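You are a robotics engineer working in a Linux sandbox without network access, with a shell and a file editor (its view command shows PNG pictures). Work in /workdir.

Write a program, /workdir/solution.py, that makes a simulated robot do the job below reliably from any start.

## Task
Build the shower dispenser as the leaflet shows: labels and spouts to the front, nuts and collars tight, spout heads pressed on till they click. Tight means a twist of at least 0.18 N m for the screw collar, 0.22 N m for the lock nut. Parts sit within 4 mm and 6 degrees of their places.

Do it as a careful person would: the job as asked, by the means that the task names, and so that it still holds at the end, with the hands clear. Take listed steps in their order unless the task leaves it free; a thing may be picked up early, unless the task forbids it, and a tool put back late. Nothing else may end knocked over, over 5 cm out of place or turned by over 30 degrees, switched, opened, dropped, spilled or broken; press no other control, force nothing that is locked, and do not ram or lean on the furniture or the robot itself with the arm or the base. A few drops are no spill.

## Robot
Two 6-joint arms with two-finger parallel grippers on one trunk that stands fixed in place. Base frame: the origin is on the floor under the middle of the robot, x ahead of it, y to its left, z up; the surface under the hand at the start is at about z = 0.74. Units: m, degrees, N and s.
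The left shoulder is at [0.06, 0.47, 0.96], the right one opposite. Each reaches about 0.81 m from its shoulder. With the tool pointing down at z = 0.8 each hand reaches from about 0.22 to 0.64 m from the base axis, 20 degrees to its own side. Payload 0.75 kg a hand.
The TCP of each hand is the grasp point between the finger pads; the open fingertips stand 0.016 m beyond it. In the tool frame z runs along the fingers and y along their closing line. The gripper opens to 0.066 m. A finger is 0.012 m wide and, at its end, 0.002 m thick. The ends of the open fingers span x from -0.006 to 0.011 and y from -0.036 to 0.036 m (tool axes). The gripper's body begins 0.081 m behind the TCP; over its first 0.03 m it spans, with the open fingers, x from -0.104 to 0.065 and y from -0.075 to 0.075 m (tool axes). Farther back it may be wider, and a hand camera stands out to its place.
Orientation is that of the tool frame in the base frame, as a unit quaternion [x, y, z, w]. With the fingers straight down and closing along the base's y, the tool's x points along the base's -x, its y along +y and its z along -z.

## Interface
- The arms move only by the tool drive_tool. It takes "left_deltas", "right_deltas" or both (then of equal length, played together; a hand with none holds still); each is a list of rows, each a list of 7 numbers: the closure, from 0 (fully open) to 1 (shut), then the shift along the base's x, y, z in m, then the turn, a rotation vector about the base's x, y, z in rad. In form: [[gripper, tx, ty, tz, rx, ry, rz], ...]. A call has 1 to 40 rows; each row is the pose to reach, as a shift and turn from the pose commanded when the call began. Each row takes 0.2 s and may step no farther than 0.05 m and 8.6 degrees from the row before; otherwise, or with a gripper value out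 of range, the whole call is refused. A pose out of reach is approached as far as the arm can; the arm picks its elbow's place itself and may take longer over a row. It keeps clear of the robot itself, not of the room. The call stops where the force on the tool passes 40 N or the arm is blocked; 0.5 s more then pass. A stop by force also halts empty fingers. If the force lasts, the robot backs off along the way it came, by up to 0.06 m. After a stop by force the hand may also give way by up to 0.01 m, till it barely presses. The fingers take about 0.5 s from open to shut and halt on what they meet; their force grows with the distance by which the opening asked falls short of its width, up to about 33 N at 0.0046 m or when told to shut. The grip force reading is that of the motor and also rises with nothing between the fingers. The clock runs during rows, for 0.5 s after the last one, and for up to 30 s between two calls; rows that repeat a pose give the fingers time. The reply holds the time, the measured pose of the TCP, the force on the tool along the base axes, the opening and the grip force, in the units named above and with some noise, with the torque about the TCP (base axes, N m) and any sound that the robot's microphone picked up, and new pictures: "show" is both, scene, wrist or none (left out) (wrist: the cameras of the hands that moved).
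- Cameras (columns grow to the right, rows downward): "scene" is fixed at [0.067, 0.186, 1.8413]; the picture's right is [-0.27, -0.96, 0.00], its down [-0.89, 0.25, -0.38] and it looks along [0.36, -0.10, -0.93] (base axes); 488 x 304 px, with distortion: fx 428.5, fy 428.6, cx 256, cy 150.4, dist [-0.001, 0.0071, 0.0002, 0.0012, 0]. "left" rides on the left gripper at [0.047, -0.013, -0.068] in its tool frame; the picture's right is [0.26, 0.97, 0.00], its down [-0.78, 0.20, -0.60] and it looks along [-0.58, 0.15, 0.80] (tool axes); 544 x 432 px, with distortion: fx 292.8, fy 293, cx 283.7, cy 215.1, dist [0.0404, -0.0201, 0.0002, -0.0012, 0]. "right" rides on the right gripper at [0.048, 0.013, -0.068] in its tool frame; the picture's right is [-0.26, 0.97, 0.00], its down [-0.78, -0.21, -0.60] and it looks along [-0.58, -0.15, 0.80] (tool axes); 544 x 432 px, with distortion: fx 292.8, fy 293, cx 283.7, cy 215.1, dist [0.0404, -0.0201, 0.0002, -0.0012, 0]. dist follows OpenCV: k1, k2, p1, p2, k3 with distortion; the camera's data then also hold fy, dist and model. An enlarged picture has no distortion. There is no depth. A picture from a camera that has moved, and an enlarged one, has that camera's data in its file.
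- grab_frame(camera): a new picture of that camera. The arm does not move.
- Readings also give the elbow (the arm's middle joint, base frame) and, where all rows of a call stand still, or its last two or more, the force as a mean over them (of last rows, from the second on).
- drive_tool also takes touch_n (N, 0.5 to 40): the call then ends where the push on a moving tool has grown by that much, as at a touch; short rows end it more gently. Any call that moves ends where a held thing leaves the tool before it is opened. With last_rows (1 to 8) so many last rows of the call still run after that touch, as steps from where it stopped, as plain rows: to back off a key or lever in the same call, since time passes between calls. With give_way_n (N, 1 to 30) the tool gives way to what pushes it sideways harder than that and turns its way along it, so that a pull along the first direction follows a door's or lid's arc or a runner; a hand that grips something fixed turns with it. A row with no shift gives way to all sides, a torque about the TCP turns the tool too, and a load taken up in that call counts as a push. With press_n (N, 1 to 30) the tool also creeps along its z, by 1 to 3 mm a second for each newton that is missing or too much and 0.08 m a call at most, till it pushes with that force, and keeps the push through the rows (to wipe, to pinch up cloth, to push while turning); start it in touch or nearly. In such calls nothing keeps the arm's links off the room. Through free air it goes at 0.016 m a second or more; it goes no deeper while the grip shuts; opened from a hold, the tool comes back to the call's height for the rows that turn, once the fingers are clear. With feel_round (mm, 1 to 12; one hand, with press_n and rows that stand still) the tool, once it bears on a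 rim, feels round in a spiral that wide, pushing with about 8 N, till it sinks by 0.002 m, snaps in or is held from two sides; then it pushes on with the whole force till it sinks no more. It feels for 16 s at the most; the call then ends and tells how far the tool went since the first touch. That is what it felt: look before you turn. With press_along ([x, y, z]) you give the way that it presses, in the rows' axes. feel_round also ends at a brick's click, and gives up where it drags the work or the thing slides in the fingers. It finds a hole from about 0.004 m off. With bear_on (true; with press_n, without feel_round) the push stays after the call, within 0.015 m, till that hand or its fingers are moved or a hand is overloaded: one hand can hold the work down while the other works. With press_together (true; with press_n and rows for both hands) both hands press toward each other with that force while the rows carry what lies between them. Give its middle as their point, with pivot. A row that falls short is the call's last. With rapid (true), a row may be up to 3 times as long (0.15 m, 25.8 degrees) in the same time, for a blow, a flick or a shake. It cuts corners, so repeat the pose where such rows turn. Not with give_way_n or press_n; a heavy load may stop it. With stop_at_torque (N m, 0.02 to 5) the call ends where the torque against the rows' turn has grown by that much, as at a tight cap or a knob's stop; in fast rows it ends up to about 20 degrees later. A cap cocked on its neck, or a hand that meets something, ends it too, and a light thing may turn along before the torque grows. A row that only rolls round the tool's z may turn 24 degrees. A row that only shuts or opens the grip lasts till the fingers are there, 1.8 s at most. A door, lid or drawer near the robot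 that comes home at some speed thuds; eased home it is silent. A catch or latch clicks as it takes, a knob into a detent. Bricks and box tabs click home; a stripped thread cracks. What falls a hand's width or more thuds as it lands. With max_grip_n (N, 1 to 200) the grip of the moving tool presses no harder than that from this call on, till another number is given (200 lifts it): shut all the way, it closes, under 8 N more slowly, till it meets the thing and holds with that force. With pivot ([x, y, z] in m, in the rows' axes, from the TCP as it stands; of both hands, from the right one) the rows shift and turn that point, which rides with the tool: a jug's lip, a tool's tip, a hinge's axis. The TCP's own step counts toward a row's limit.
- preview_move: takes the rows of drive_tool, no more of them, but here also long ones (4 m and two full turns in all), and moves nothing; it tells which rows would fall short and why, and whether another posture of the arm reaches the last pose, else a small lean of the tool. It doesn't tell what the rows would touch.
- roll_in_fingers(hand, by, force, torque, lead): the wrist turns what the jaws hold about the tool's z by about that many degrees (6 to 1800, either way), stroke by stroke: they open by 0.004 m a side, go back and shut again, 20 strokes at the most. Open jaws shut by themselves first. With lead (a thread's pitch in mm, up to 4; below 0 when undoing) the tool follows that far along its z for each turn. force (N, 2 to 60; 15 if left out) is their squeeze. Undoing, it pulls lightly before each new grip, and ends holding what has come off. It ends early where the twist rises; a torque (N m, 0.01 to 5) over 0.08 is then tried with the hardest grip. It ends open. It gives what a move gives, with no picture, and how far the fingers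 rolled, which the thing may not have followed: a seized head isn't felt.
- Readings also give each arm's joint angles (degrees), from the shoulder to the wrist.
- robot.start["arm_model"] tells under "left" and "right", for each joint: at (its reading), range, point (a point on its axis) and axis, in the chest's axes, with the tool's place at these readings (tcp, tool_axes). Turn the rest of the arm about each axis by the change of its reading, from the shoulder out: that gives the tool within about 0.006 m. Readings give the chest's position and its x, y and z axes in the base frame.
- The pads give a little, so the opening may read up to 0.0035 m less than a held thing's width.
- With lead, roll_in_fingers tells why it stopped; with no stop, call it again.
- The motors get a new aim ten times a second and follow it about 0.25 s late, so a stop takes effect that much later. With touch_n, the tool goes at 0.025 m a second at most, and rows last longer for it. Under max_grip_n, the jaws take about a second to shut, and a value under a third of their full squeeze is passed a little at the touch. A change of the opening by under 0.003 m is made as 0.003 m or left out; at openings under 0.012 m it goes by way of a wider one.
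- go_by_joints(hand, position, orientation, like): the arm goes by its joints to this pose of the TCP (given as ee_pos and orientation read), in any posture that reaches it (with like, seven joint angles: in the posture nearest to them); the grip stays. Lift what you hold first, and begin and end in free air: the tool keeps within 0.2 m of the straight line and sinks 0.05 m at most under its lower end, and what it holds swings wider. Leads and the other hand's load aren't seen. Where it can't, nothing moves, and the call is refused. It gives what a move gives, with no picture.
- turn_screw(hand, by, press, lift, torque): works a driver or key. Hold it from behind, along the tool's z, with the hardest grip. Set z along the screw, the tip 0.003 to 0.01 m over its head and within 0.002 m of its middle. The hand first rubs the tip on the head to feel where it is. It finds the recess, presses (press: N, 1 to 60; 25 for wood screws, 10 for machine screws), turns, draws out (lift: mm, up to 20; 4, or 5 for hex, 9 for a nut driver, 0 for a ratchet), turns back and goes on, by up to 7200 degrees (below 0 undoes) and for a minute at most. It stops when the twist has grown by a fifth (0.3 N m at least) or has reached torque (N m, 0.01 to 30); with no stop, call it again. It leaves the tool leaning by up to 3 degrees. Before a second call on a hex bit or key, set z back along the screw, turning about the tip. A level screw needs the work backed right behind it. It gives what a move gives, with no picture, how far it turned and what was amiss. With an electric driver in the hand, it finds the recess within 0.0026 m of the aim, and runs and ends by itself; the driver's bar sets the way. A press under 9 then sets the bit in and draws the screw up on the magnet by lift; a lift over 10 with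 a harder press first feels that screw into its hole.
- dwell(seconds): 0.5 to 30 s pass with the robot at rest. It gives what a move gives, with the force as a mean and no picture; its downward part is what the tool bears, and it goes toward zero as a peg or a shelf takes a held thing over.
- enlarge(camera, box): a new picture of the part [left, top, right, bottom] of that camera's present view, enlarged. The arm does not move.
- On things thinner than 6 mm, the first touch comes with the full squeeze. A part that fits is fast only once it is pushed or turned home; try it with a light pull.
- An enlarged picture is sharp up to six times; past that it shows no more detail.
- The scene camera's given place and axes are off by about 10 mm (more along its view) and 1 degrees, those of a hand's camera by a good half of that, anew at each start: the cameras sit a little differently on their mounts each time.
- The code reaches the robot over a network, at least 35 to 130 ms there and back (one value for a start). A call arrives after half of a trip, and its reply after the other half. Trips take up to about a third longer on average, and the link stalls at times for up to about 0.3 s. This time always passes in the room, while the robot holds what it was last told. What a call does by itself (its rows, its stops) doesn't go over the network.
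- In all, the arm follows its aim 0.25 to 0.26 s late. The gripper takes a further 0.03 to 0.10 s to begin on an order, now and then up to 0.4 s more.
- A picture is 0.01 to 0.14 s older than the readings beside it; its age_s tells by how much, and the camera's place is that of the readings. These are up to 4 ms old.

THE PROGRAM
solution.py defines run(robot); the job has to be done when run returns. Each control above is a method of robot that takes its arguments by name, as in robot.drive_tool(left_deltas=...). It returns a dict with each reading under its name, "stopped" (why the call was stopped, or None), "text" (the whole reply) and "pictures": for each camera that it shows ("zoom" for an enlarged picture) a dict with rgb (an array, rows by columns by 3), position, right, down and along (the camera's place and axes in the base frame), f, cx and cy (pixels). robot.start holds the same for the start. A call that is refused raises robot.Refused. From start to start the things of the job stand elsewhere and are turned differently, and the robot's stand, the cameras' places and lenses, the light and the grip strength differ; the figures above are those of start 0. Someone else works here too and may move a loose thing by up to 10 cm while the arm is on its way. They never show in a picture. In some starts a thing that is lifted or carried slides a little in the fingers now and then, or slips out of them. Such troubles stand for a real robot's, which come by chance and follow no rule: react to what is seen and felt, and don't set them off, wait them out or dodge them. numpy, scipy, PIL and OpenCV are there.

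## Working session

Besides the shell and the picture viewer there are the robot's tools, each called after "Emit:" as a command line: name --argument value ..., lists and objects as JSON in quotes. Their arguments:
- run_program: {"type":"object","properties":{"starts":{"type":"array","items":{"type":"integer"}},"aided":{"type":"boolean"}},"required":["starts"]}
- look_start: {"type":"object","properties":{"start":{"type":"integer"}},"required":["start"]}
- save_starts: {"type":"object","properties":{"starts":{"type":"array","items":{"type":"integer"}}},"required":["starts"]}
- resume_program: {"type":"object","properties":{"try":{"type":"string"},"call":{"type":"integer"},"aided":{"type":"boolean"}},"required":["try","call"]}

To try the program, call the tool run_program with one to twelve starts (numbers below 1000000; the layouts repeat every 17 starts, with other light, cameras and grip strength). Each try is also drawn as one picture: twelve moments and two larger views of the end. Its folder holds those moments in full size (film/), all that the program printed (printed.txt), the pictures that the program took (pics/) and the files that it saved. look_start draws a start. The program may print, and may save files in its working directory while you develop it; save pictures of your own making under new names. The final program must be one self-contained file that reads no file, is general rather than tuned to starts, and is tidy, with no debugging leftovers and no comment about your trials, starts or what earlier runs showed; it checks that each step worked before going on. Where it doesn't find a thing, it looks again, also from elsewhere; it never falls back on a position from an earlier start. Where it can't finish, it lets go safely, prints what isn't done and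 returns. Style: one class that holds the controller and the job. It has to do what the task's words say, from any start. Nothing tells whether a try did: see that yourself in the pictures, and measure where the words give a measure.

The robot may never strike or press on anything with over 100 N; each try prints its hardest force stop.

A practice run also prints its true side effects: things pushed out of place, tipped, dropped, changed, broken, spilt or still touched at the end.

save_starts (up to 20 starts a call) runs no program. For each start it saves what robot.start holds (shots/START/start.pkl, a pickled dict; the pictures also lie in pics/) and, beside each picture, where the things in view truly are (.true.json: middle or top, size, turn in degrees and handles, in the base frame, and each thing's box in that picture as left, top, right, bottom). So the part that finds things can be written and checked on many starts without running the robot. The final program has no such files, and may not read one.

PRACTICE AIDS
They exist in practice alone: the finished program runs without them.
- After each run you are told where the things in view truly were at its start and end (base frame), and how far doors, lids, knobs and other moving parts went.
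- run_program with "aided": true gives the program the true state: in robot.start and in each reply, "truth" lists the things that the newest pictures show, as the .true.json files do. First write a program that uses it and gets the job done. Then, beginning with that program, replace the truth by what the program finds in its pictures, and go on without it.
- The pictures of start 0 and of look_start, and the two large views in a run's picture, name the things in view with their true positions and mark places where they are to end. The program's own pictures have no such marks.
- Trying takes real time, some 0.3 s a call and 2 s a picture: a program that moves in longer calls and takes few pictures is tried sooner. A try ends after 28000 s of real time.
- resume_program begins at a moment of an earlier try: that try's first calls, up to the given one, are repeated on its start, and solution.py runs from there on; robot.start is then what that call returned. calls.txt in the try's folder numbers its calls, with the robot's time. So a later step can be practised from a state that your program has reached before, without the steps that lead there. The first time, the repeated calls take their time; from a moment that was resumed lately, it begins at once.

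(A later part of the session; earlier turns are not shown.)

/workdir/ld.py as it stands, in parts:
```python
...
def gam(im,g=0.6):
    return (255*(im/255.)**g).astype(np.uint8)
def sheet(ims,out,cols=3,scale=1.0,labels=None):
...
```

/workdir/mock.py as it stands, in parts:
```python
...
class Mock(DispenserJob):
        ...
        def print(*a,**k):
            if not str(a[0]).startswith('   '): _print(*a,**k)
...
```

```bash
cd /workdir && cat > endsheet.py <<'E'
import sys,glob,numpy as np
from PIL import Image
from ld import sheet,gam
run,out=sys.argv[1],sys.argv[2]
ims=[];labs=[]
for d in sorted(glob.glob(f'runs/{run}_*')):
    im=np.array(Image.open(d+'/film.png').convert('RGB'))
    f=sorted(glob.glob(d+'/film/*.png'))[-1]
    a=np.array(Image.open(f).convert('RGB'))
    print(d,a.shape,im.shape)
    ims.append(gam(a,0.7));labs.append(d[-3:])
sheet(ims,out,3,1.0,labs)
E
python endsheet.py 057 end057.png
python - <<'E'
import glob,numpy as np
from PIL import Image
from ld import *
fs=sorted(glob.glob('/workdir/runs/057_start323/pics/*.png'))[-16:]
sheet([gam(np.array(Image.open(f).convert('RGB')),0.7) for f in fs],'/workdir/p323.png',4,0.7,[f.split('/')[-1] for f in fs])
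E
```

```text
runs/057_start311 (400, 640, 3) (1000, 1280, 3)
runs/057_start313 (400, 640, 3) (1000, 1280, 3)
runs/057_start314 (400, 640, 3) (1000, 1280, 3)
runs/057_start315 (400, 640, 3) (1000, 1280, 3)
runs/057_start316 (400, 640, 3) (1000, 1280, 3)
runs/057_start323 (400, 640, 3) (1000, 1280, 3)
runs/057_start324 (400, 640, 3) (1000, 1280, 3)
runs/057_start325 (400, 640, 3) (1000, 1280, 3)
runs/057_start326 (400, 640, 3) (1000, 1280, 3)
runs/057_start327 (400, 640, 3) (1000, 1280, 3)
runs/057_start335 (400, 640, 3) (1000, 1280, 3)
runs/057_start338 (400, 640, 3) (1000, 1280, 3)
```

View /workdir/end057.png

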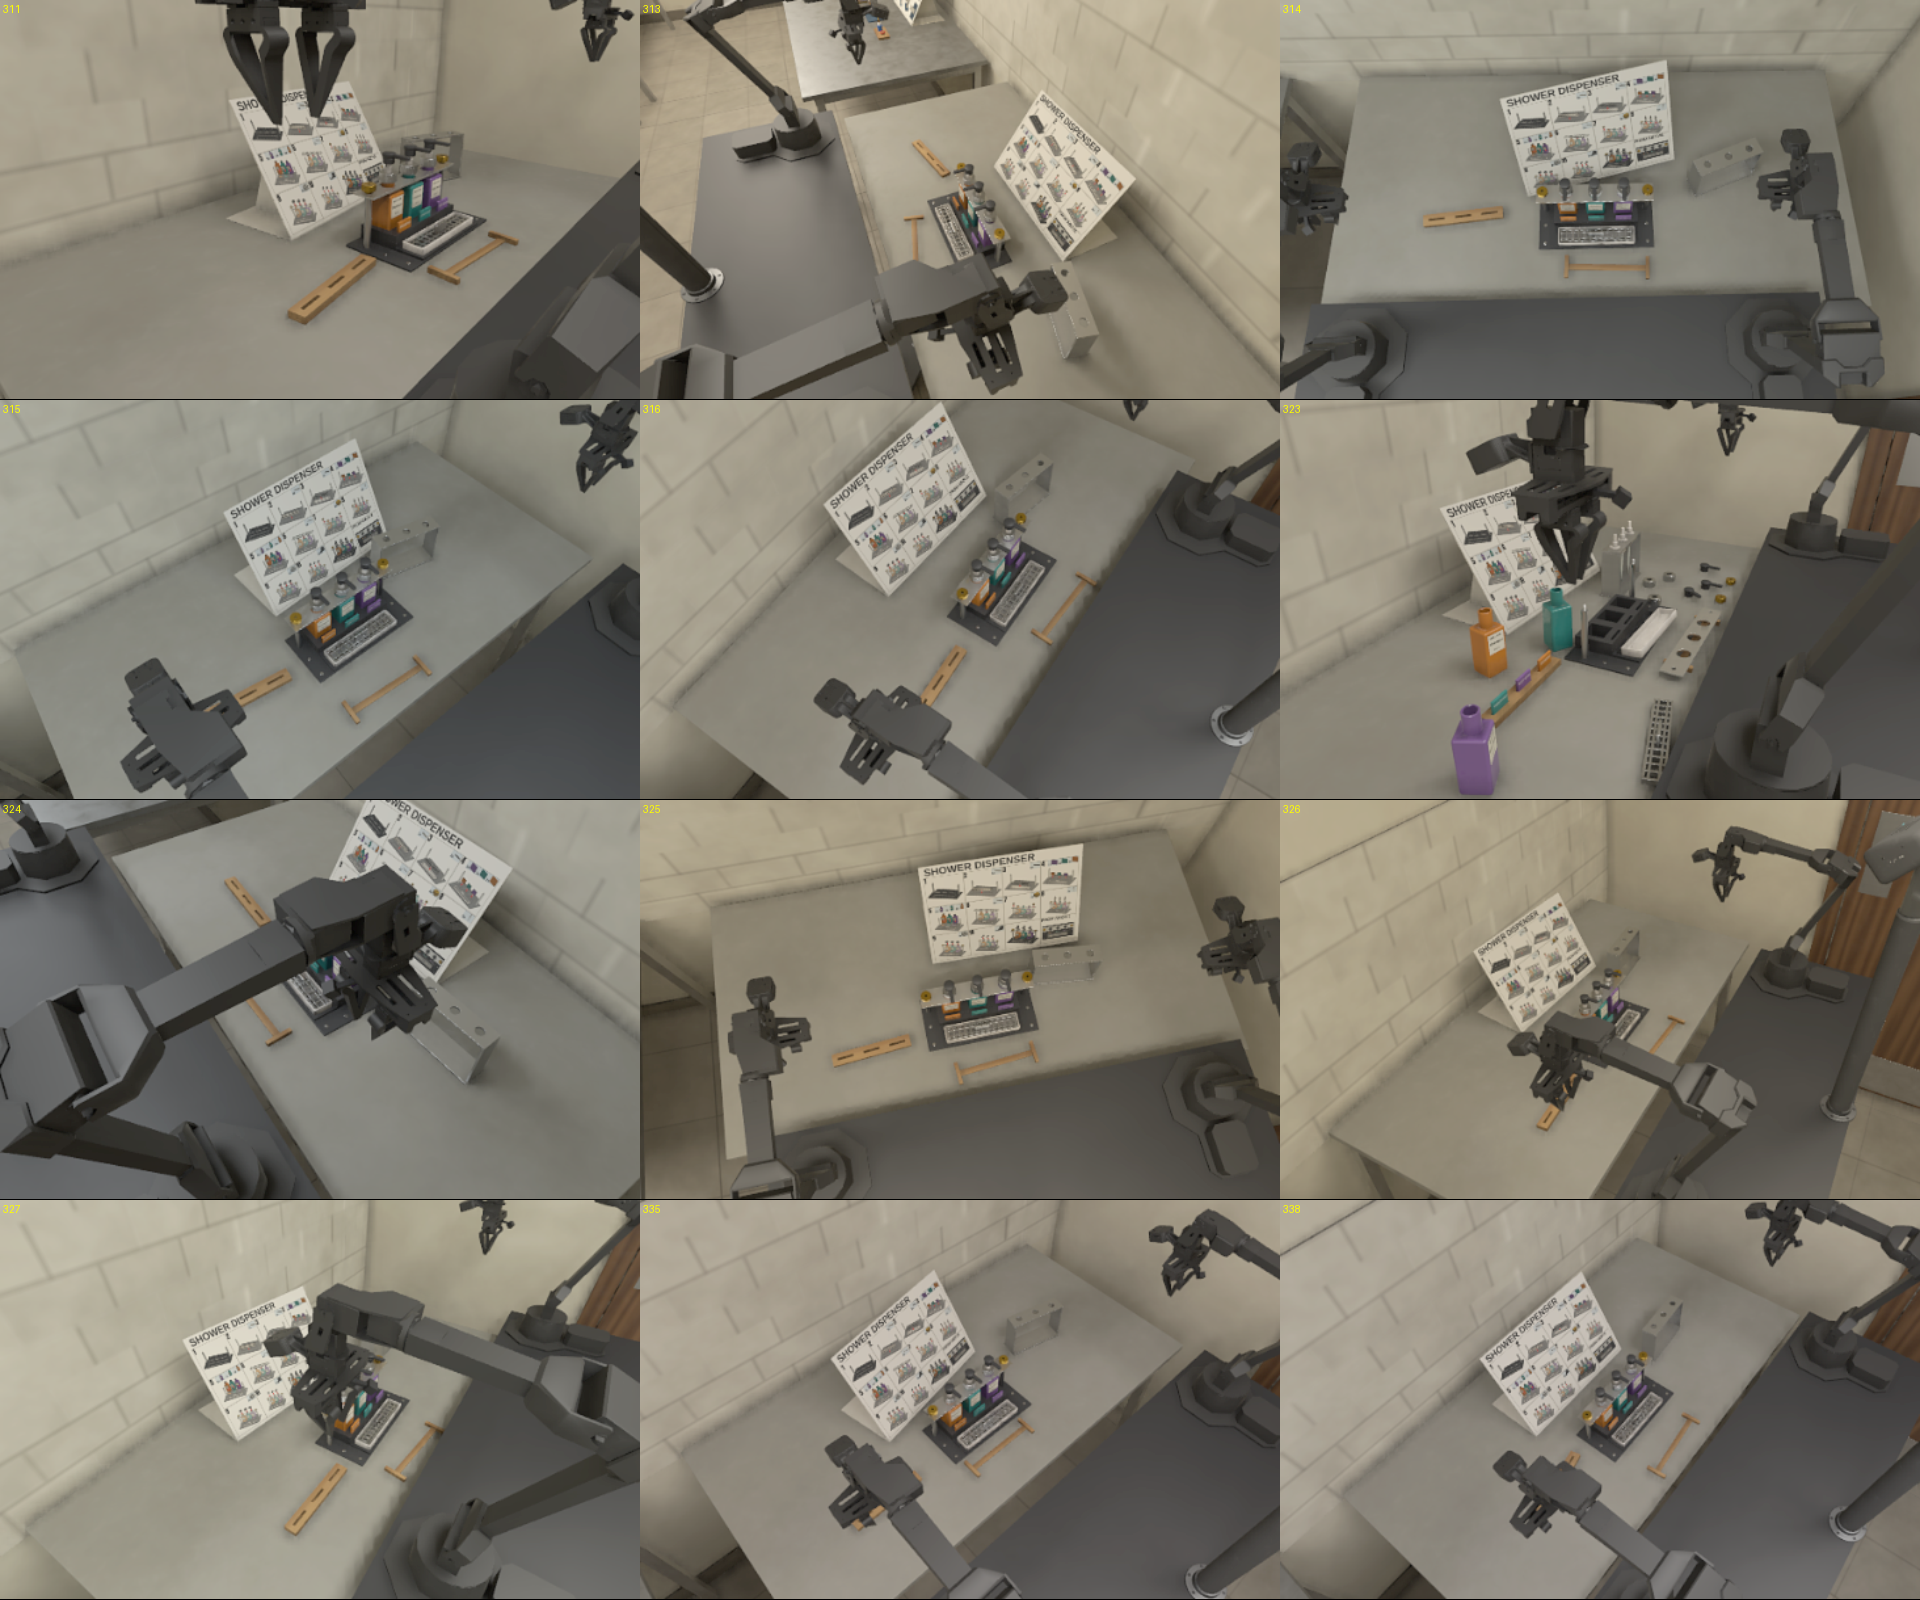

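View /workdir/p323.png

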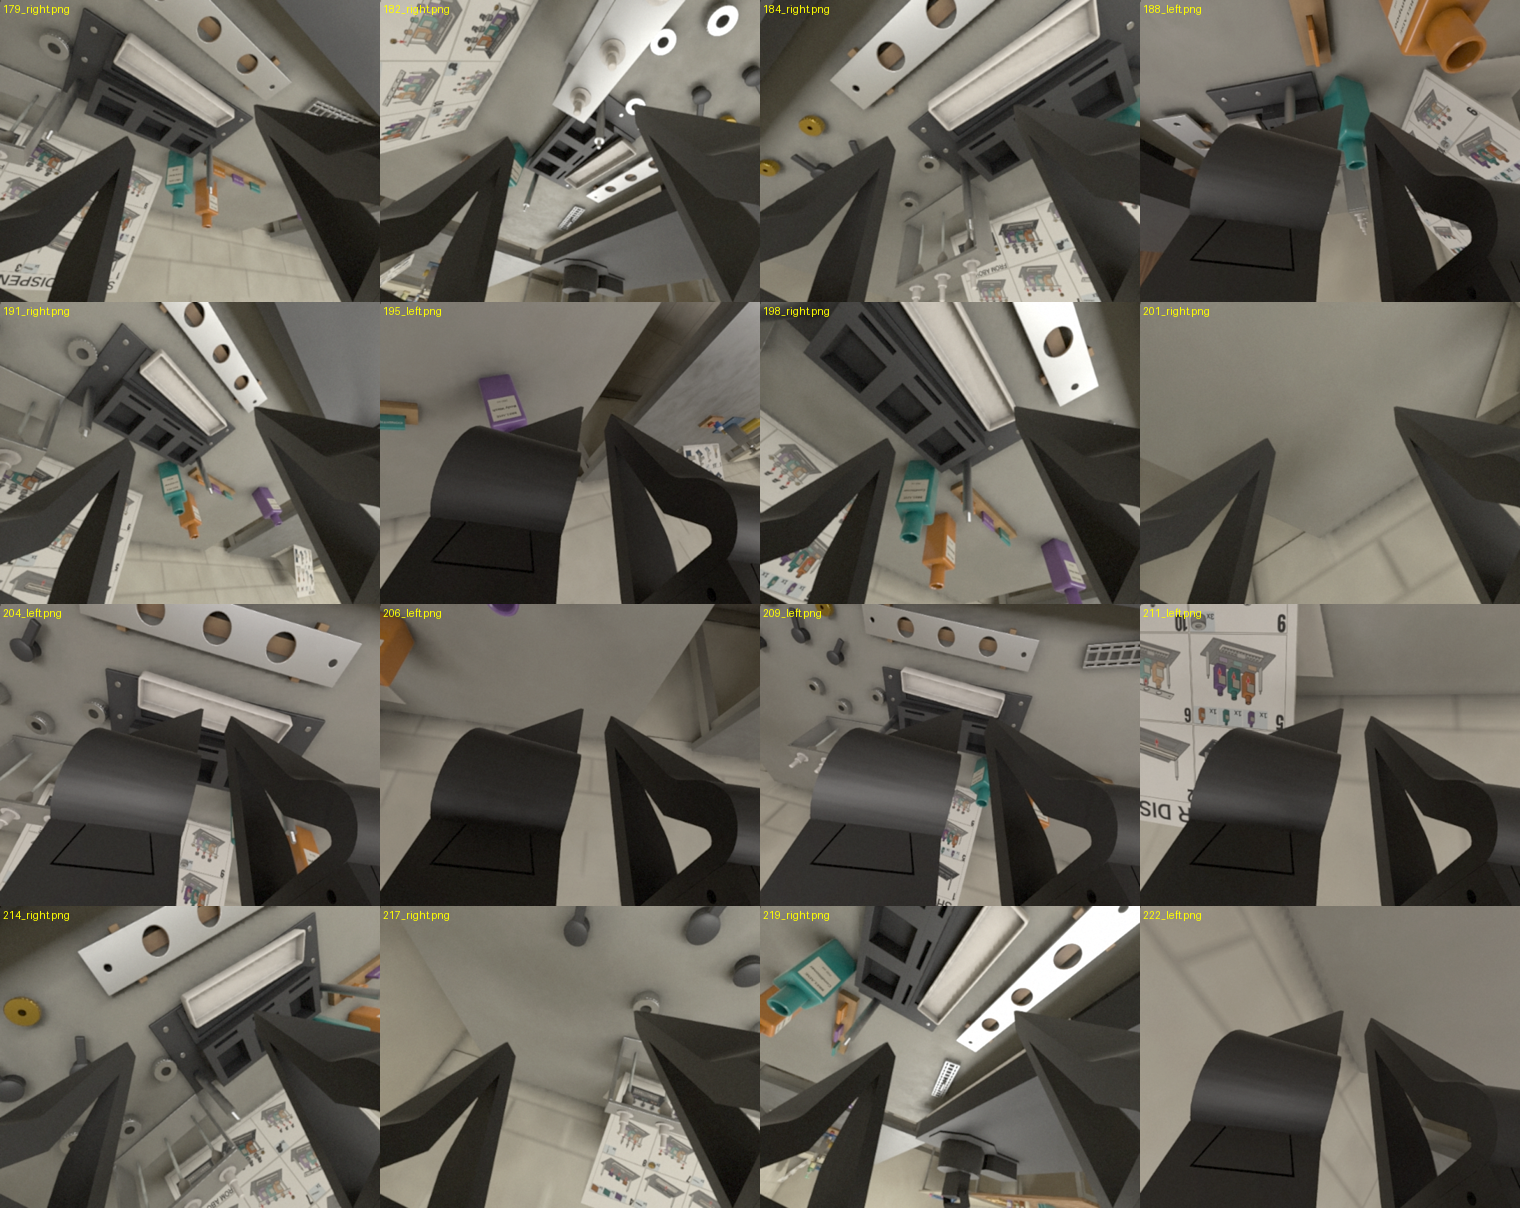

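```bash
cd /workdir && cat src/j_work.py
```

```text
    # ------------------------------------------------------------ following parts in pictures

    def fit_thing(self, views, one, spread, about=None, guesses=60):
        """Fit a thing's edges; it may shift and turn about a frame, by default its own, with this spread."""
        about = one.pose if about is None else about
        inner = inverse(about) @ one.pose
        views = [with_hue(view, one) for view in views] if one.name.endswith("sign") else views
        others = [(other.shape, other.pose) for other in self.things
                  if other is not one and other.name != "table"
                  and norm((other.pose - one.pose)[:2, 3]) < 0.3]

        def pose(values):
            return about @ nudge(values) @ inner

        def sight(view):
            return (view, lambda values: visible_edges(one.shape, pose(values), view.camera[:3, 3], others),
                    lambda values: inverse(view.camera) @ pose(values))

        fit = fit_edges([sight(view) for view in views], spread, guesses)
        fit.pose = pose(fit.values)
        return fit

    def see_resting(self, view, part, spread=4 * MM, rise=0.7 * MM, tilts=()):
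        """Note the pose of a part that rests about where it is thought to.

        It is taken to have one of these tilts, or its spout to point another way, where that fits clearly better.
        """
        known = part.pose

        def fit_from(pose, reach):
            part.pose = pose
            spreads = [reach, reach, rise, 0.2 * DEG, 0.2 * DEG, yaw_spread(part, reach)]
            fit = self.fit_thing([view], part, spreads, frame(pose[:3, 3]))
            fit.pose, part.pose = frame(fit.pose[:3, 3], turn_z(fit.values[5]) @ pose[:3, :3]), known
            fit.evidence = fit.count * (fit.share - 0.35)
            return fit

        fit, rivals = fit_from(known, spread), [fit_from(known @ tilt, spread) for tilt in tilts]
        if part.sort is HEAD and fit.share > 0.4:
            rivals = [fit_from(fit.pose @ frame(axes=turn_z(angle * DEG)), 2 * MM) for angle in range(10, 360, 10)]
        rival = max(rivals, key=lambda each: each.evidence, default=fit)
        if rival.share > 0.45 and rival.evidence > fit.evidence + 0.06 * fit.count:
            fit = rival
        if fit.share < 0.3:
            raise RuntimeError("the %s is not where it was" % part.name)
        part.pose, part.share = fit.pose, fit.share

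    def see_on_base(self, part, poses):
        """Note which of these poses a part has on the base, from near pictures that show them both."""
        base, views, fits = next(one for one in self.things if one.shape is BASE), [], []
        for hand in HANDS:
            side = unit(base.pose[:3, :3] @ (-0.7, 0.5 * SIDE[hand], 1))
            view = self.peer(part.pose[:3, 3], [hand], side, farthest=0.3)
            fit = self.fit_thing([view], base, np.r_[[2 * MM] * 3, [0.5 * DEG] * 3])
            view.camera = base.pose @ inverse(fit.pose) @ view.camera
            views.append(view)
        for pose in poses:
            part.pose = pose
            fits.append(self.fit_thing(views, part, [1.5 * MM, 1.5 * MM, 0.3 * MM, 0.1 * DEG, 0.4 * DEG, 0.5 * DEG]))
        fit = max(fits, key=lambda each: each.share)
        part.pose = fit.pose
        if fit.share < 0.3:
            raise RuntimeError("the %s is not where it was" % part.name)

    def holds(self, hand):
        load = self.loads[hand]
        return bool(load) and self.opening(hand) > least_width(load.way)

    def fit_load(self, view, load):
        """The best fit of a held part; it is taken to have slid only where that fits clearly better."""
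        part = load.part

        def fit_from(drop, lean, shift, tilt, hold=load.hold):
            known = self.tool(view.hand) @ hold @ load.spot
            about = shifted(known, -drop * MM * UP) @ frame(axes=turn_y(lean * DEG))
            part.pose = about @ inverse(load.spot)
            turns = tilt if load.way.is_round else 0.4
            spread = [shift * MM, 0.3 * MM, shift * MM, 0.25 * DEG, tilt * DEG, turns * DEG]
            fit = self.fit_thing([view], part, spread, about, 100)
            slide = gap(self.tool(view.hand) @ load.first_hold @ load.spot, fit.pose @ load.spot) / MM
            fit.merit = fit.share - 0.05 * max(0.0, slide[2] - 1.2) - 0.04 * max(0.0, abs(slide[0]) - 2)
            return fit

        fit, slid = fit_from(0, 0, 0.7, 0.8), fit_from(0, 0, 3.5, 4)
        near = max(fit.merit, slid.merit)
        if near < max(0.45, 0.85 * load.share):
            is_big = norm(part.shape.high - part.shape.low) > 0.08
            drops, leans = ((0, 5, 10, 15), range(-12, 13, 6)) if is_big else ((0, 3), range(-36, 37, 9))
            far = max((fit_from(drop, lean, 2.5, 3) for drop in drops for lean in leans), key=lambda each: each.merit)
            slid = far if far.merit > near + 0.12 else slid
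        fit = slid if slid.merit > fit.merit + 0.06 else fit
        unmoved = fit_from(0, 0, 0.7, 0.8, load.lifted_hold)
        part.pose = self.tool(view.hand) @ load.hold
        return fit if fit.merit > unmoved.merit + 0.05 else unmoved

    def see_load(self, hand):
        """Look how the part sits in the fingers."""
        load = self.loads[hand]
        if not self.holds(hand):
            raise RuntimeError("the %s slipped out" % load.part.name)
        play = gap(load.spot, load.grasp @ load.hold @ load.spot) * (1, 0, 1, 0, 1, load.way.is_round)
        load.hold = inverse(load.grasp) @ load.spot @ nudge(play) @ inverse(load.spot)
        fit = self.fit_load(self.look(hand), load)
        if fit.share > 0.3:
            load.part.pose, load.hold, load.share = fit.pose, inverse(self.tool(hand)) @ fit.pose, fit.share

    # ------------------------------------------------------------ picking and placing

    def approach(self, leg):
        """Bring the open fingers before a part and look at it; gives whether it is turned as the leg expects."""
        part, hand = leg.part, leg.hand
        self.park(other_hand(hand))
        if part.sort.thread and leg.place.rise and is_started(part, leg.place):
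            part.pose = frame(part.pose[:3, 3], leg.place.pose[:3, :3])
        expected = part.pose
        if part.shape.high[1] > 0.05:
            self.see_resting(self.peer(part.pose[:3, 3], [hand]), part)
        self.set_fingers({hand: leg.gape}, max_grip_n=200)
        for move, distance, spread in ((self.travel, STAND_OFF, 4 * MM), (self.glide, 0.028, 2 * MM)):
            move(hand, part.pose @ grasp_pose(leg.way, leg.azimuth, leg.lean) @ frame((0, 0, -distance)))
            self.see_resting(self.look(hand), part, spread)
            if norm(gap(expected, part.pose)[3:]) > 9 * DEG:
                return False
        return True

    def reach_for(self, leg):
        """Bring the open fingers round a part; they keep off what they meet under it."""
        part, hand, grasp = leg.part, leg.hand, grasp_pose(leg.way, leg.azimuth, leg.lean)
        goal = part.pose @ grasp
        self.glide(hand, goal, 8 * MM)
        if bears_down(self.reply, hand):
            goal = shifted(goal, (self.tool(hand)[2, 3] - goal[2, 3] + 1 * MM) * UP)
            self.glide(hand, goal)
        self.steady(hand, goal, leg.way.pads, 1.2 * MM, 2)
        if gap(self.tool(hand), part.pose @ grasp)[2] > 5 * MM:
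            raise RuntimeError("the fingers do not get round the %s" % part.name)

    def grasp(self, leg):
        part, hand, way = leg.part, leg.hand, leg.way
        self.reach_for(leg)
        self.set_fingers({hand: 0})
        if not least_width(way) < self.opening(hand) < way.width + 2.5 * MM:
            raise RuntimeError("the fingers missed the %s" % part.name)
        hold = inverse(self.tool(hand)) @ part.pose
        self.loads[hand] = SimpleNamespace(part=part, way=way, width=self.opening(hand), share=0.6, hold=hold,
                                           first_hold=hold, lifted_hold=hold,
                                           grasp=grasp_pose(way, leg.azimuth, leg.lean),
                                           spot=frame(axes=turn_z(leg.azimuth * DEG)) @ frame(way.point))

    def pick(self, leg):
        self.grasp(leg)
        self.glide(leg.hand, shifted(self.tool(leg.hand), (leg.part.depth + HOVER) * UP), 8 * MM)
        self.see_load(leg.hand)
        self.loads[leg.hand].lifted_hold = self.loads[leg.hand].hold

    def tool_for(self, hand, pose, height=0.0):
        """The tool's pose that puts the load at a pose, or so far above it."""
        return shifted(pose, height * UP) @ inverse(self.loads[hand].hold)

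    def lower(self, hand, pose):
        """Lower the load step by step till it is down or held up; gives its height over the pose."""
        part = self.loads[hand].part
        height = aim = (part.pose - pose)[2, 3]
        while height > 1.5 * MM and height - aim < 6.5 * MM:
            aim = min(max(height - 10 * MM, -3 * MM), aim - 2 * MM)
            stopped = self.glide(hand, self.tool_for(hand, pose, aim), 3 * MM, free=False)["stopped"]
            if stopped or not self.holds(hand):
                raise RuntimeError("the %s was stopped or slipped on its way down" % part.name)
            height = (part.pose - pose)[2, 3]
        return height

    def insert(self, hand, pose, depth, short, patience=18 * DEG):
        """Bring the load down into a place until it is less than short of it; gives where it went in.

        Where it sticks it is tried in a spiral, at first round the spot where it got deepest and then round the place.
        That ends where the load has tipped by more than its patience.
        """
        load, height = self.loads[hand], depth + 3 * MM
        middle, least, count = np.zeros(3), np.inf, 0
        for tap in range(32 if depth else 2):
            self.see_load(hand)
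            if tilt_of(load.grasp @ load.hold) > patience:
                break
            if tap == 14:
                middle, least, count = np.zeros(3), 0.0, 0
            aside = middle + turn_z(2.4 * tap) @ ((0.65 if tap < 14 else 0.85) * MM * np.sqrt(count), 0, 0)
            tried = pose @ frame(aside, turn_z(0.3 * DEG * np.sin(tap)))
            above = self.tool_for(hand, tried, height)
            self.glide(hand, above, 6 * MM)
            self.steady(hand, above, load.hold[:3, 3], (1.2 if tap else 0.7) * MM, 3)
            stuck = self.lower(hand, tried)
            if stuck < max(short, min(0.2 * MM * tap, 3.5 * MM)):
                return tried
            if stuck < least - 1 * MM:
                middle, least, count = aside, stuck, min(count, 1)
            height, count = stuck + 5 * MM, count + 1
            self.glide(hand, self.tool_for(hand, tried, height), 6 * MM, free=False)
        raise RuntimeError("the %s does not go into its place" % load.part.name)

    def shuffle(self, hand, pose):
        """Slide the load round under a light push, so that an edge which rests on a rim drops in."""
        asides = [turn_z(angle * DEG) @ (3.5 * MM, 0, 0) for angle in range(0, 451, 45)] + [np.zeros(3)] * 2
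        tools = [self.tool_for(hand, pose @ frame(aside), -2 * MM) for aside in asides]
        self.drive({hand: [self.line_to(hand, tool, 1)[-1] for tool in tools]}, free=False)

    def let_go(self, hand, way):
        """Open the fingers and draw them back, or else up, as far as the arm reaches.

        Empty fingers that cannot open are in a hole, which they leave shut.
        """
        self.loads[hand] = None
        self.set_fingers({hand: gape(way, NARROW_SLACK)})
        if self.opening(hand) < least_width(way):
            self.set_fingers({hand: 0})
        for length, step in ((0.03, 8 * MM), (STAND_OFF - 0.03, 0.015)):
            tool = self.tool(hand)
            for back in (-tool[:3, 2], unit(UP - tool[:3, 2]), UP, unit(shoulder_of(hand) - tool[:3, 3])):
                if self.joints_for(hand, shifted(tool, length * back), self.joints[hand]) is not None:
                    self.glide(hand, shifted(tool, length * back), step)
                    break

    def press_on(self, hand, pose):
        """Press the load down, harder and harder, until it clicks; then turn it to the pose."""
        part = self.loads[hand].part
        for force in range(7, 26, 3):
            if not part.clicked:
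                goal = self.line_to(hand, self.tool_for(hand, pose), 1)[-1]
                lead = -force * jacobian(hand, goal, pose[:3, 3])[2] / STIFFNESS
                self.drive({hand: [goal] * 3}, free=False, lead=lead)
        if not part.clicked:
            raise RuntimeError("the %s does not click" % part.name)
        for _ in range(4):
            self.glide(hand, self.tool_for(hand, pose), 4 * MM, free=False)
            self.see_load(hand)
            if abs(gap(pose, part.pose)[5]) < 1 * DEG:
                break

    def carry(self, leg):
        """Take a part to the leg's place, fasten it there if it is to be, and look how it sits."""
        part, hand, place = leg.part, leg.hand, leg.place
        pose = place.pose @ frame(axes=turn_z((leg.end_azimuth - leg.azimuth) * DEG))
        screwed = place.rise and part.sort.thread
        if screwed and is_started(part, place):
            self.reach_for(leg)
        elif place.rise and is_started(part, place):
            self.grasp(leg)
            self.see_load(hand)
        else:
            self.pick(leg)
            self.travel(hand, self.tool_for(hand, pose, place.depth + HOVER))
            entered = self.insert(hand, shifted(pose, place.rise * UP), place.depth - place.rise, place.short)
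            pose = frame((pose[:3, 3] + entered[:3, 3] - place.rise * UP) / 2, pose[:3, :3])
        if screwed:
            self.screw_on(leg, frame(pose[:3, 3], place.pose[:3, :3]))
        elif place.rise:
            self.press_on(hand, pose)
        elif part.sort is PAN and place.depth:
            self.shuffle(hand, pose)
        self.let_go(hand, leg.way)
        part.pose, part.depth = pose, place.depth
        self.see_resting(self.look(hand), part, 2 * MM, 1.5 * MM)
```

```bash
cd /workdir && cat src/g_find.py src/f_parts.py
```

```text
# ---------------------------------------------------------------- finding things on the table

CELL = 2 * MM


def level_grid(middle, half, cell):
    """The places of a grid on the table: rows run along x, columns along y."""
    counts = [round(size / cell) for size in half]
    axes = [centre + np.arange(-count, count + 1) * cell for centre, count in zip(middle, counts)]
    return np.stack(np.meshgrid(*axes, indexing="ij"), -1)


WHOLE_TABLE = level_grid((0.51, 0), (0.34, 0.7), CELL)


def from_above(view, grid, height, blur=0.7):
    """The picture's colours laid on a level grid, and where the picture shows that grid."""
    pixels = pixels_of(view, np.concatenate([grid, np.full_like(grid[..., :1], height)], -1))
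    return colours(view, pixels, blur), shows(view, pixels)


def rough_base(view):
    """The score and pose of the best match for the base's dark outline."""
    cell = 3 * MM
    grid = level_grid((0.48, 0), (0.33, 0.55), cell)
    picture, seen = from_above(view, grid, TABLE + 0.01)
    if seen.sum() < 500:
        return 0.0, None
    grey = picture.mean(2)
    dark = np.clip((0.7 - grey / np.percentile(grey[seen], 65)) / 0.2, 0, 1)
    votes = np.where(seen, 2 * dark - 1, 0).astype(np.float32)
    around = level_grid((0, 0), (0.2, 0.2), cell) / MM
    matches = []
    for yaw in np.arange(-24, 25, 3) * DEG:
        x, y = np.moveaxis(around @ turn_z(yaw)[:2, :2], -1, 0)
        inside = (abs(x + 37) < 74) & (abs(y) < 151)
        beside = ~inside & (x > -127) & (x < 37) & (abs(y) < 170)
        scores = cv2.filter2D(votes, -1, inside / inside.sum() - 0.6 * beside / beside.sum(), borderType=0)
        matches.append((float(scores.max()), *grid.reshape(-1, 2)[scores.argmax()], yaw))
    score, x, y, yaw = max(matches)
    return score, flat(x, y, yaw)


def shadows(things, grid, height, eye):
    """Where on a level grid the things stand, or hide it from the eye."""
    mask = np.zeros(grid.shape[:2], np.uint8)
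    for corners in (apply(one.pose, hull) for one in things for hull in one.shape.hulls):
        if corners[:, 2].max() > max(height - 8 * MM, TABLE + 1 * MM):
            stretch = (eye[2] - height) / (eye[2] - np.clip(corners[:, 2:], height, eye[2] - 0.02))
            cells = (eye[:2] + (corners[:, :2] - eye[:2]) * stretch - grid[0, 0]) / CELL
            cv2.fillConvexPoly(mask, cv2.convexHull(np.round(cells[:, ::-1]).astype(np.int32)), 1)
    return mask > 0


def tints_of(view, rgb):
    return np.log((rgb + 6) / (view.white + 6))


def hue_strength(view, rgb, sort):
    """How strongly colours have the hue of a coloured part: 0 for grey, 1 for its own."""
    hue = sort.patches[0][0] - sort.patches[0][0].mean()
    return tints_of(view, rgb) @ hue / (hue @ hue)


def with_hue(view, sign):
    """The view with edges wanted only where they border on the hue of a sign."""
    strong = hue_strength(view, cv2.blur(view.rgb.astype(np.float32), (3, 3)), sign.sort) > 0.4
    width = 1 + 2 * int(np.clip(1.5 * MM * view.focal[0] / norm((sign.pose - view.camera)[:3, 3]), 2, 4))
    return SimpleNamespace(**{**vars(view), "wanted": cv2.dilate(np.uint8(strong), np.ones((width, width)))})


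def fuse_level(views, things, grid, height):
    """Edge directions (as doubled angles), tints and coverage at one height, from all views together."""
    total = np.zeros(grid.shape[:2], np.float32)
    edges, tints = total.astype(np.complex64), np.dstack([total] * 3)
    for view in views:
        eye = view.camera[:3, 3]
        weight = np.minimum(0.3 * (eye[2] - height) / ((eye[2] - height) ** 2 + ((grid - eye[:2]) ** 2).sum(2)), 1) ** 4
        rows, columns = (np.flatnonzero(weight.max(axis) > 0.03) for axis in (1, 0))
        if min(len(rows), len(columns)) < 3 or eye[2] < height + 0.03:
            continue
        part = np.s_[rows[0]:rows[-1] + 1, columns[0]:columns[-1] + 1]
        picture, seen = from_above(view, grid[part], height)
        weight = weight[part] * cv2.erode(np.uint8(seen & ~shadows(things, grid[part], height, eye)), None)
        picture = tints_of(view, picture)
        slope = ((cv2.Scharr(picture, -1, 0, 1) + 1j * cv2.Scharr(picture, -1, 1, 0)) ** 2).mean(2)
        edges[part] += weight * slope / (abs(slope) + 0.64)
        tints[part] += weight[..., None] * picture
        total[part] += weight
    return edges / (total + 0.02), tints / (total[..., None] + 1e-6), total / (total + 0.02)


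def likeness(tints, tint):
    """From 0 to 1; the brightness may differ more than the hue."""
    miss = tints - tint
    return np.exp(-miss.mean(-1) ** 2 / 0.18 - miss.var(-1) / 0.025)


def summed_at(field, points, gains):
    """For each place of a grid, the weighted sum of a field at these offsets from it."""
    cells = np.round(points[:, :2] / CELL).astype(int)
    pad, total = abs(cells).max(), np.zeros(field.shape, np.float32)
    padded = np.pad(field.astype(np.float32), pad)
    for (row, column), gain in zip(cells + pad, gains):
        total = cv2.scaleAdd(padded[row:row + total.shape[0], column:column + total.shape[1]], gain, total)
    return total


def likely_poses(views, things, grid, sort, stance, count):
    """The best scores and poses of a part in this stance, by its level edges and its tints."""
    points, ways = visible_edges(sort.shape, stance, UP)
    points, ways = apply(stance, points), ways @ stance[:3, :3].T
    level = np.flatnonzero(abs(unit(ways)[:, 2]) < 0.1)
    level = level[::1 + len(level) // 130]
    points, angles = points[level], np.arctan2(ways[level, 1], ways[level, 0])
    layers, patches = [], []
    for step in set(np.round(points[:, 2] / (3 * MM))):
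        own = np.round(points[:, 2] / (3 * MM)) == step
        edges = fuse_level(views, things, grid, TABLE + points[own, 2].mean())[0]
        layers += [(cv2.GaussianBlur(part, (0, 0), 0.6), own, wave)
                   for part, wave in ((edges.real, np.cos), (edges.imag, np.sin))]
    for tint, spots in sort.patches:
        spots = apply(stance, spots)
        _, tints, cover = fuse_level(views, things, grid, TABLE + spots[:, 2].mean())
        shade = [min(0, np.median(np.r_[row[seen], 0])) for row, seen in zip(tints.mean(2), cover > 0.5)]
        shade = np.where(grid[:, 0, 0] < 0.26, shade, 0)[:, None, None]
        patches.append((np.maximum(likeness(tints, tint), likeness(tints - shade, tint)) * cover, spots))
    best, yaws = np.zeros(grid.shape[:2]), np.zeros(grid.shape[:2])
    half = np.pi if is_lying(stance) else sort.period / 2 * DEG
    for yaw in np.arange(-half, half, 2 * CELL / np.hypot(*points[:, :2].T).max()):
        score = sum(summed_at(field, points[own] @ turn_z(yaw).T, -wave(2 * (angles[own] + yaw)) / len(points))
                    for field, own, wave in layers)
        for field, spots in patches:
            tinted = summed_at(field, spots @ turn_z(yaw).T, np.full(len(spots), 1 / len(spots)))
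            score *= tinted ** (0.5 / len(patches))
        yaws[score > best] = yaw
        best = np.maximum(best, score)
    found = []
    for _ in range(count):
        cell = np.unravel_index(best.argmax(), best.shape)
        found.append((best[cell], flat(*grid[cell], yaws[cell]) @ stance))
        best[np.linalg.norm(grid - grid[cell], axis=2) < 0.024] = 0
    return found


def best_views(views, things, part, count):
    """The views that show most of a part, and from nearest."""
    def worth(view):
        points, eye = apply(part.pose, part.shape.points[::3]), view.camera[:3, 3]
        seen = shows(view, pixels_of(view, points)) & ~hidden_among(things, points, eye)
        return seen.mean() / norm(points.mean(0) - eye) ** 2

    return sorted(views, key=worth, reverse=True)[:count]


def hidden_among(things, points, eye):
    backs = [(one.shape, inverse(one.pose)) for one in things]
    return np.any([hidden_by(shape, apply(back, points), apply(back, eye)) for shape, back in backs], 0)


def label_signs(view, things, flask):
    """What a picture says for (above zero) or against each face of a flask being paler where the label goes."""
    eye, signs = view.camera[:3, 3], np.zeros(4)
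    spots = np.array([[(-24.5, y, z) for y in range(-12, 13, 4) for z in heights]
                      for heights in (range(59, 88, 7), range(30, 47, 4))]) * MM
    for face in range(4):
        pose = flask.pose @ frame(axes=turn_z(face * np.pi / 2))
        points = apply(pose, spots)
        slant, pixels = unit(points[0, 0] - eye) @ pose[:3, 0], pixels_of(view, points)
        clear = shows(view, pixels[0]) & ~hidden_among(things, points[0], eye)
        if slant > 0.2 and min(clear.sum(), shows(view, pixels[1]).sum()) > 8:
            strength = hue_strength(view, colours(view, pixels), flask.sort)
            upper, lower = np.median(strength[0][clear]), np.percentile(strength[1][shows(view, pixels[1])], 65)
            weight = slant * clear.mean() * np.clip(2 * lower - 0.6, 0, 1)
            signs[face] = weight * np.clip((lower - upper - 0.35) / 0.2, -1, 1)
    return signs
# ---------------------------------------------------------------- the parts, in millimetres
# Every part stands on z = 0 with its front toward -x.

POCKETS = (72, 0, -72)
POSTS = (132, -132)
LEANS = (-40, -25, -12, 0, 10, 20, 30, 40, 50, 60, 70)


def base_pieces():
    pieces = rect(-112, 38, -152, 152, 6) + rect(-112, 38, -152, 152, 0.5) + box(-112, 38, -152, 152, 0, 6)
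    pieces += rect(-50, 34, -110, 110, 36) + box(-50, -25, -110, 110, 0, 36) + box(25, 34, -110, 110, 0, 36)
    pieces += rect(-104.5, -55.7, -101.5, 101.5, 12) + rect(-104.5, -55.7, -101.5, 101.5, 6)
    pieces += box(-111, -104.5, -109.5, 109.5, 0, 12) + box(-55.7, -50, -109.5, 109.5, 0, 12)
    for s in (-1, 1):
        pieces += line((-111, s * 109.5, 12), (-50, s * 109.5, 12)) + box(-111, -50, s * 101.5, s * 109.5, 0, 12)
        pieces += box(-25, 25, s * 25, s * 47, 0, 36) + box(-25, 25, s * 97, s * 110, 0, 36)
        pieces += ring(3.5, 7.5, -95.2, s * 135) + ring(3.5, 7.5, -45.2, s * 135)
        pieces += drum(6.9, 6, 112.3, 0, s * 132) + drum(2.6, 112.3, 125.3, 0, s * 132)
    for y in POCKETS:
        pieces += rect(-24.9, 24.9, y - 24.9, y + 24.9, 36) + rect(-24.9, 24.9, y - 24.9, y + 24.9, 6.5)
        pieces += rect(-45, -39, y - 21.4, y + 21.4, 36)
    return pieces


def pan_pieces():
    pieces = rect(-23, 23, -100, 100, 18, 4) + rect(-20.5, 20.5, -97.5, 97.5, 18, 3) + rect(-23, 23, -100, 100, 0.5, 4)
    for s in (-1, 1):
        pieces += box(s * 20.5, s * 23, -100, 100, 0, 18) + box(-23, 23, s * 97.5, s * 100, 0, 18)
    return pieces + box(-23, 23, -100, 100, 0, 2)


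def grid_pieces():
    pieces = rect(-17.3, 17.3, -93.8, 93.8, 10.6) + box(-17.3, 17.3, -93.8, 93.8, 0, 10.6)
    pieces += rounded(-2.95, 2.95, -19.1, 19.1, 0, 28, 0.8)
    for s in (-1, 1):
        for x in (6.15, 9.9, 13.55):
            pieces += line((s * x, -88, 10.6), (s * x, 88, 10.6))
        for y in np.r_[-5:0, 1:6] * 15.33:
            pieces += line((-4.5, y + s * 1.96, 10.6), (4.5, y + s * 1.96, 10.6))
    return pieces


def sign_pieces():
    pieces = rect(-2.4, 2.4, -20.5, 20.5, 34) + rect(-2.4, 2.4, -20.5, 20.5, 0) + box(-2.4, 2.4, -20.5, 20.5, 0, 34)
    for x, y in itertools.product((-2.4, 2.4), (-20.5, 20.5)):
        pieces += line((x, y, 0), (x, y, 34))
    return pieces


def flask_pieces():
    pieces = rounded(-24, 24, -24, 24, 0, 100, 5)
    return pieces + ring(12.9, 131) + ring(9.6, 131) + flank(13, 104, 129) + rod(12.8, 0, 131)


def yoke_pieces():
    pieces = rect(-24, 24, -148, 148, 4, 3)
    for s in (-1, 1):
        pieces += box(s * 14, s * 24, -148, 148, 0, 4)
        pieces += box(-24, 24, s * 15, s * 57, 0, 4) + box(-24, 24, s * 87, s * 148, 0, 4)
    for y in POCKETS:
        pieces += ring(15.1, 4, 0, y)
    return pieces + ring(4, 4, 0, POSTS[0]) + ring(4, 4, 0, POSTS[1])


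def nut_pieces():
    pieces = ring(13.2, 17.5) + ring(3.3, 17.5) + flank(13.7, 7, 16) + ring(13.7, 6) + rod(13.7, 6, 17)
    return pieces + flank(7, 0.5, 5.5) + ring(7, 0) + rod(7, 0, 6)


def pump_pieces():
    pieces = drum(4, 134.5, 152) + drum(7, 121.5, 134.5) + drum(12.9, 118.6, 121.5)
    return pieces + flank(8, 100, 118) + rod(8, 90, 118) + flank(2.4, 1, 70) + rod(2.4, 0, 90)


def collar_pieces():
    return ring(16.5, 18.3) + ring(7.6, 18.3) + flank(17, 1, 16) + ring(17, 0.3) + rod(17, 0, 17.5)


def head_pieces():
    pieces = ring(13.5, 19) + rod(13.5, 15, 19) + ring(11.4, 0.5) + flank(11.4, 1, 9) + rod(11.4, 0, 19)
    return pieces + rod(8, 19, 20.4) + rounded(-46.1, -11, -5, 5, 13.2, 19, 1.5)


def leaflet_pieces():
    pieces = line((0, -210, 0), (0, 210, 0)) + box(0, 100, -210, 210, 0, 301)
    return pieces + line((0, -210, 0), (0, -210, 301)) + line((0, 210, 0), (0, 210, 301))


def grip(point, width, azimuths=range(0, 360, 15), depth=9, cost=0.0, leans=None, cant=0):
    """A way to hold a part: a point of it that goes round with the tool's azimuth, and its place on the pads."""
    is_round = len(azimuths) > 4
    return SimpleNamespace(point=np.array(point) * MM, width=width * MM, azimuths=azimuths, is_round=is_round,
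                           leans=leans or (LEANS if is_round else range(-55, 71, 5)), cost=cost,
                           pads=np.array([3, 0, depth]) * MM, cant=cant * DEG)


def canted_grips(height, width, azimuths=range(0, 360, 5)):
    """Ways to take a part out of a tight spot by the fingertips, with the tool tipped toward one finger."""
    return [grip((0, 0, height), width, azimuths, 12, 2, range(-20, 29, 4), cant) for cant in (-10, -6, -2, 2, 6, 10)]


def fallen_grips(height, width, depth, leans, asides=(0, 0)):
    """Ways to hold a part that lies on its side, with the camera below or above, at points raised off its axis."""
    return [grip((-sign * aside, 0, height), width, ALONG, depth, 8, [sign * lean for lean in leans])
            for sign, aside in zip((1, -1), asides)]


def thread(turns, tight):
    """The turns from a thread's start down to its seat, and the twist that is tight."""
    return SimpleNamespace(turns=turns, enough=tight + 0.06, aim=tight + 0.13)


def patch(tint, points):
    """Points of a part, all at one height, that have this tint."""
    return [(np.array(tint), np.array(points) * MM)]


def round_patch(tint, radius, z):
    return patch(tint, [turn_z(angle * DEG) @ (radius, 0, z) for angle in range(0, 360, 60)])


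def posed(height=0.0, tilt=0.0, back=0.0):
    """A pose over a point of the table: raised, tipped over by degrees and set back."""
    return frame(np.array([-back, 0, height]) * MM, turn_y(tilt * DEG))


def rocked(angle, half):
    """The pose of a part of this half width that is tipped sideways onto a lower corner, by degrees."""
    corner = np.array([0, -np.sign(angle) * half * MM, 0])
    return frame(corner, turn((angle * DEG, 0, 0))) @ frame(-corner)


def kind(name, pieces, spacing, period, patches, grips=(), screwed=None, stances=None, depth=0):
    """A sort of part; period is the turn, in degrees, after which it looks and fits the same.

    It is laid out in the first of its stances, standing in its rack by a depth; a fall leaves it in any of them.
    """
    return SimpleNamespace(name=name, shape=sample_shape(pieces, spacing), period=period, patches=patches, grips=grips,
                           thread=screwed, stances=stances or [posed()], depth=depth * MM)


# A tint is the logarithm of red, green and blue against the table's.
GREY, WHITE, DARK, HOLE, BRASS = (0, 0, 0), (0.4, 0.4, 0.4), (-0.62, -0.6, -0.52), (-1, -1, -1), (0.11, -0.12, -1.1)
PRODUCTS = {"shampoo": ((0.02, -0.48, -1.38), (0.34, -0.1, -0.72)),
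            "conditioner": ((-1.2, -0.33, -0.32), (-0.64, 0.04, 0.06)),
            "body wash": ((-0.47, -0.78, -0.16), (-0.04, -0.32, 0.2))}

ACROSS, ALONG = (90, 270), (0, 180)
BASE = sample_shape(base_pieces(), 4)
LEAFLET = kind("leaflet", leaflet_pieces(), 8, 70, patch(WHITE, [(0, y, 3) for y in range(-205, 206, 41)])
               + patch(DARK, [(0, y, 40) for y in (-185, -150, -115, -70, -30)]), stances=[posed(6, 30)])
PAN = kind("drip pan", pan_pieces(), 4, 180, patch(WHITE, [(0, y, 10) for y in range(-80, 81, 40)]),
           [grip((0, y, 15), 2.5, ACROSS, depth=10) for y in (-21.75, 21.75)]
           + [grip((0, 0, 14), 46, ACROSS, depth=10, cost=1)])
GRID = kind("drip grid", grid_pieces(), 3, 180, [],
            [grip((0, 0, 22), 5.9, ACROSS), grip((0, 0, 22), 38.2, ALONG, cost=1.5)])
SIGNS = [kind(product + " sign", sign_pieces(), 1.5, 180, patch(tints[1], [(0, y, 33) for y in range(-18, 19, 6)]),
              [grip((0, 0, 26), 4.8, ACROSS), grip((0, 0, 26), 41, ALONG, cost=0.5, leans=range(-10, 71, 5))]
              + fallen_grips(26, 41, 14, (40, 50, 60, 70, 90), (3, 1.6)),
              stances=[posed(4), posed(2.4, 90, 17), posed(16.4, 90, 17)], depth=10)
         for product, tints in PRODUCTS.items()]
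FLASKS = [kind(product + " flask", flask_pieces(), 3, 360,
               round_patch(tints[0], 17, 100) + round_patch(tints[0], 11, 131),
               [grip((0, 0, 88), 47.6, ALONG + ACROSS), grip((0, 0, 119), 25.6, cost=3)]
               + [grip((0, 0, 55), 47.6, ALONG + ACROSS, cost=8, leans=(-90, 90))],
               stances=[posed(), posed(24, 90, 65)])
          for product, tints in PRODUCTS.items()]
YOKE = kind("locking yoke", yoke_pieces(), 4, 180, [],
            [grip((0, 0, 2), 48, ACROSS, depth=11), grip((0, 0, 3.3), 48, ACROSS, depth=14, cost=12)]
            + [grip((1, y, 2), 44, ALONG, depth=11) for y in (-36, 36)], stances=[posed(12), posed()])
NUT = kind("lock nut", nut_pieces(), 1.5, 15, round_patch(BRASS, 8, 17.5),
           [grip((0, 0, 12), 27.4)] + fallen_grips(12, 27.4, 9, [90]) + canted_grips(14, 27.4), thread(5.5, 0.22),
           stances=[posed(), posed(13.7, 90, 11)])
PUMP = kind("pump insert", pump_pieces(), 1.5, 15, round_patch(WHITE, 9, 121.5) + round_patch(WHITE, 2, 150),
            [grip((0, 0, 131), 14, depth=11, leans=range(10, 71, 10))] + fallen_grips(128, 14, 9, [90]),
            stances=[posed(8), posed(2.4, 85, 76)], depth=119)
COLLAR = kind("screw collar", collar_pieces(), 1.5, 15, round_patch(GREY, 12, 18) + round_patch(HOLE, 2, 18),
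              [grip((0, 0, 12), 34)] + canted_grips(14, 34), thread(2.1, 0.18))
HEAD = kind("spout head", head_pieces(), 1.5, 360, round_patch(DARK, 7, 19) + patch(DARK, [(-25, 0, 19), (-40, 0, 19)]),
            [grip((0, 0, 15), 27, [(side + off) % 360 for side in ALONG for off in offs], leans=leans)
             for offs, leans in ((range(-24, 25, 12), LEANS), ((-36, -30, 30, 36), (-12, 0, 10, 20)))]
            + canted_grips(16, 27, [(side + off) % 360 for side in ALONG for off in range(-36, 37, 6)]))
SIGN_TILTS = [rocked(angle, 20.5) for angle in (-20, -15, 15, 20)] + [frame((0, 37.5 * MM, 0)) @ rocked(90, 20.5)]
PAN_PERCHES = [posed(), posed(6), posed(3, 7.7, 2), posed(3, -7.7, -2)] + [
    frame((0, side * 3 * MM, 0)) @ rocked(side * 1.75, 100) for side in (-1, 1)]
SIGN_RACK = sample_shape(box(-15.5, 15.5, -112, 112, 0, 14), 4)
PUMP_RACK = sample_shape(box(-24, 24, -90, 90, 123, 126.6) + box(-30, 30, -90, 90, 0, 6)
                         + box(-24, 24, -90, -84, 0, 126) + box(-24, 24, 84, 90, 0, 126), 4)
YOKE_RESTS = sample_shape(box(-34, 34, -120, -85, 0, 12) + box(-34, 34, 85, 120, 0, 12)
                          + box(-14, 14, -120, 120, 0, 7), 4)
ASSEMBLY = sample_shape(box(-24, 24, -148, 148, 0, 135) + box(-17, 17, -89, 89, 0, 172), 4)
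TABLE_TOP = sample_shape(box(-500, 1500, -1500, 1500, -100, 0), 4)
TABLE_LOAD = sample_shape(box(170, 1500, -1500, 1500, 0, 165), 4)
NEAR_LOAD = sample_shape(rod(130, 0, 135), 4)
BACKDROP = sample_shape(box(0, 200, -350, 350, 0, 310), 4)
PLATFORM = sample_shape(box(-200, 174, -620, 620, 33, 95) + rod(60, 0, 900) + rod(90, 93, 270, 60, 470)
                        + rod(90, 93, 270, 60, -470), 4)


def thing(name, shape, pose, sort=None):
    """Something in the room; a part also has a sort, and a depth to which it stands in something."""
    return SimpleNamespace(name=name, shape=shape, pose=pose, sort=sort, depth=0.0, home=False, clicked=False,
                           share=1.0, faces=np.zeros(4), failures=[])


def berth(pose, depth=0.0, rise=0.0, short=None):
    """A place that a part enters from above by a depth, of which the last rise is screwed or pressed.

    A part that is less than short of the bottom has found its way in.
    """
    short = short or (3.2 * MM if rise else np.clip(0.42 * depth, 3.5 * MM, 6 * MM))
    return SimpleNamespace(pose=pose, depth=depth, rise=rise, short=short, filled=False)


def is_lying(pose):
    return tilt_of(pose) > 35 * DEG


def yaw_spread(part, spread):
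    """How far a resting part may be turned when its ends are off by a spread; next to nothing if that cannot show."""
    if is_lying(part.pose):
        return spread / (0.01 + part.shape.high[2] / 2)
    return spread / (0.01 + part.shape.high[1]) if part.sort.period > 60 else 0.01 * DEG


def is_started(part, seat):
    """Whether a part stands on the thread or the stem of its seat."""
    miss = gap(seat.pose, part.pose)
    return norm(miss[:2]) < 4 * MM and abs(miss[2]) < seat.rise + 3 * MM


def cheapest(legs):
    return min(legs, key=lambda leg: leg.cost, default=SimpleNamespace(cost=np.inf, part=None))


def mistrust(key, failures):
    """A cost for a grasp being like those that failed; each is given as hand, grip, lean and azimuth."""
    return sum((key[1] == old[1]) * (1 + 2 * (key[0] == old[0] and abs(key[2] - old[2]) < 15)) for old in failures)


def grasp_pose(way, azimuth, lean):
    """The tool's pose in the part's frame; a lean above zero puts the camera on the lower side."""
    axes = tool_axes(0, lean * DEG)
    axes = turn((way.cant, 0, 0)) @ axes if way.cant else axes
    return frame(axes=turn_z(azimuth * DEG)) @ frame(way.point - axes @ way.pads, axes)


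def least_width(way):
    """The least opening that the fingers read with the part between them."""
    return max(0.4 * MM, way.width - 5 * MM)


def gape(way, slack):
    """The opening that leaves this slack beside a grip."""
    return float(np.clip(way.width + 2 * slack, 0.014, FULL_OPENING))


WIDE_SLACK, NARROW_SLACK = 8 * MM, 4 * MM
HOVER, STAND_OFF = 12 * MM, 70 * MM
PLATFORM_DOUBT = 12 * MM
RELAY_COST = 5
```

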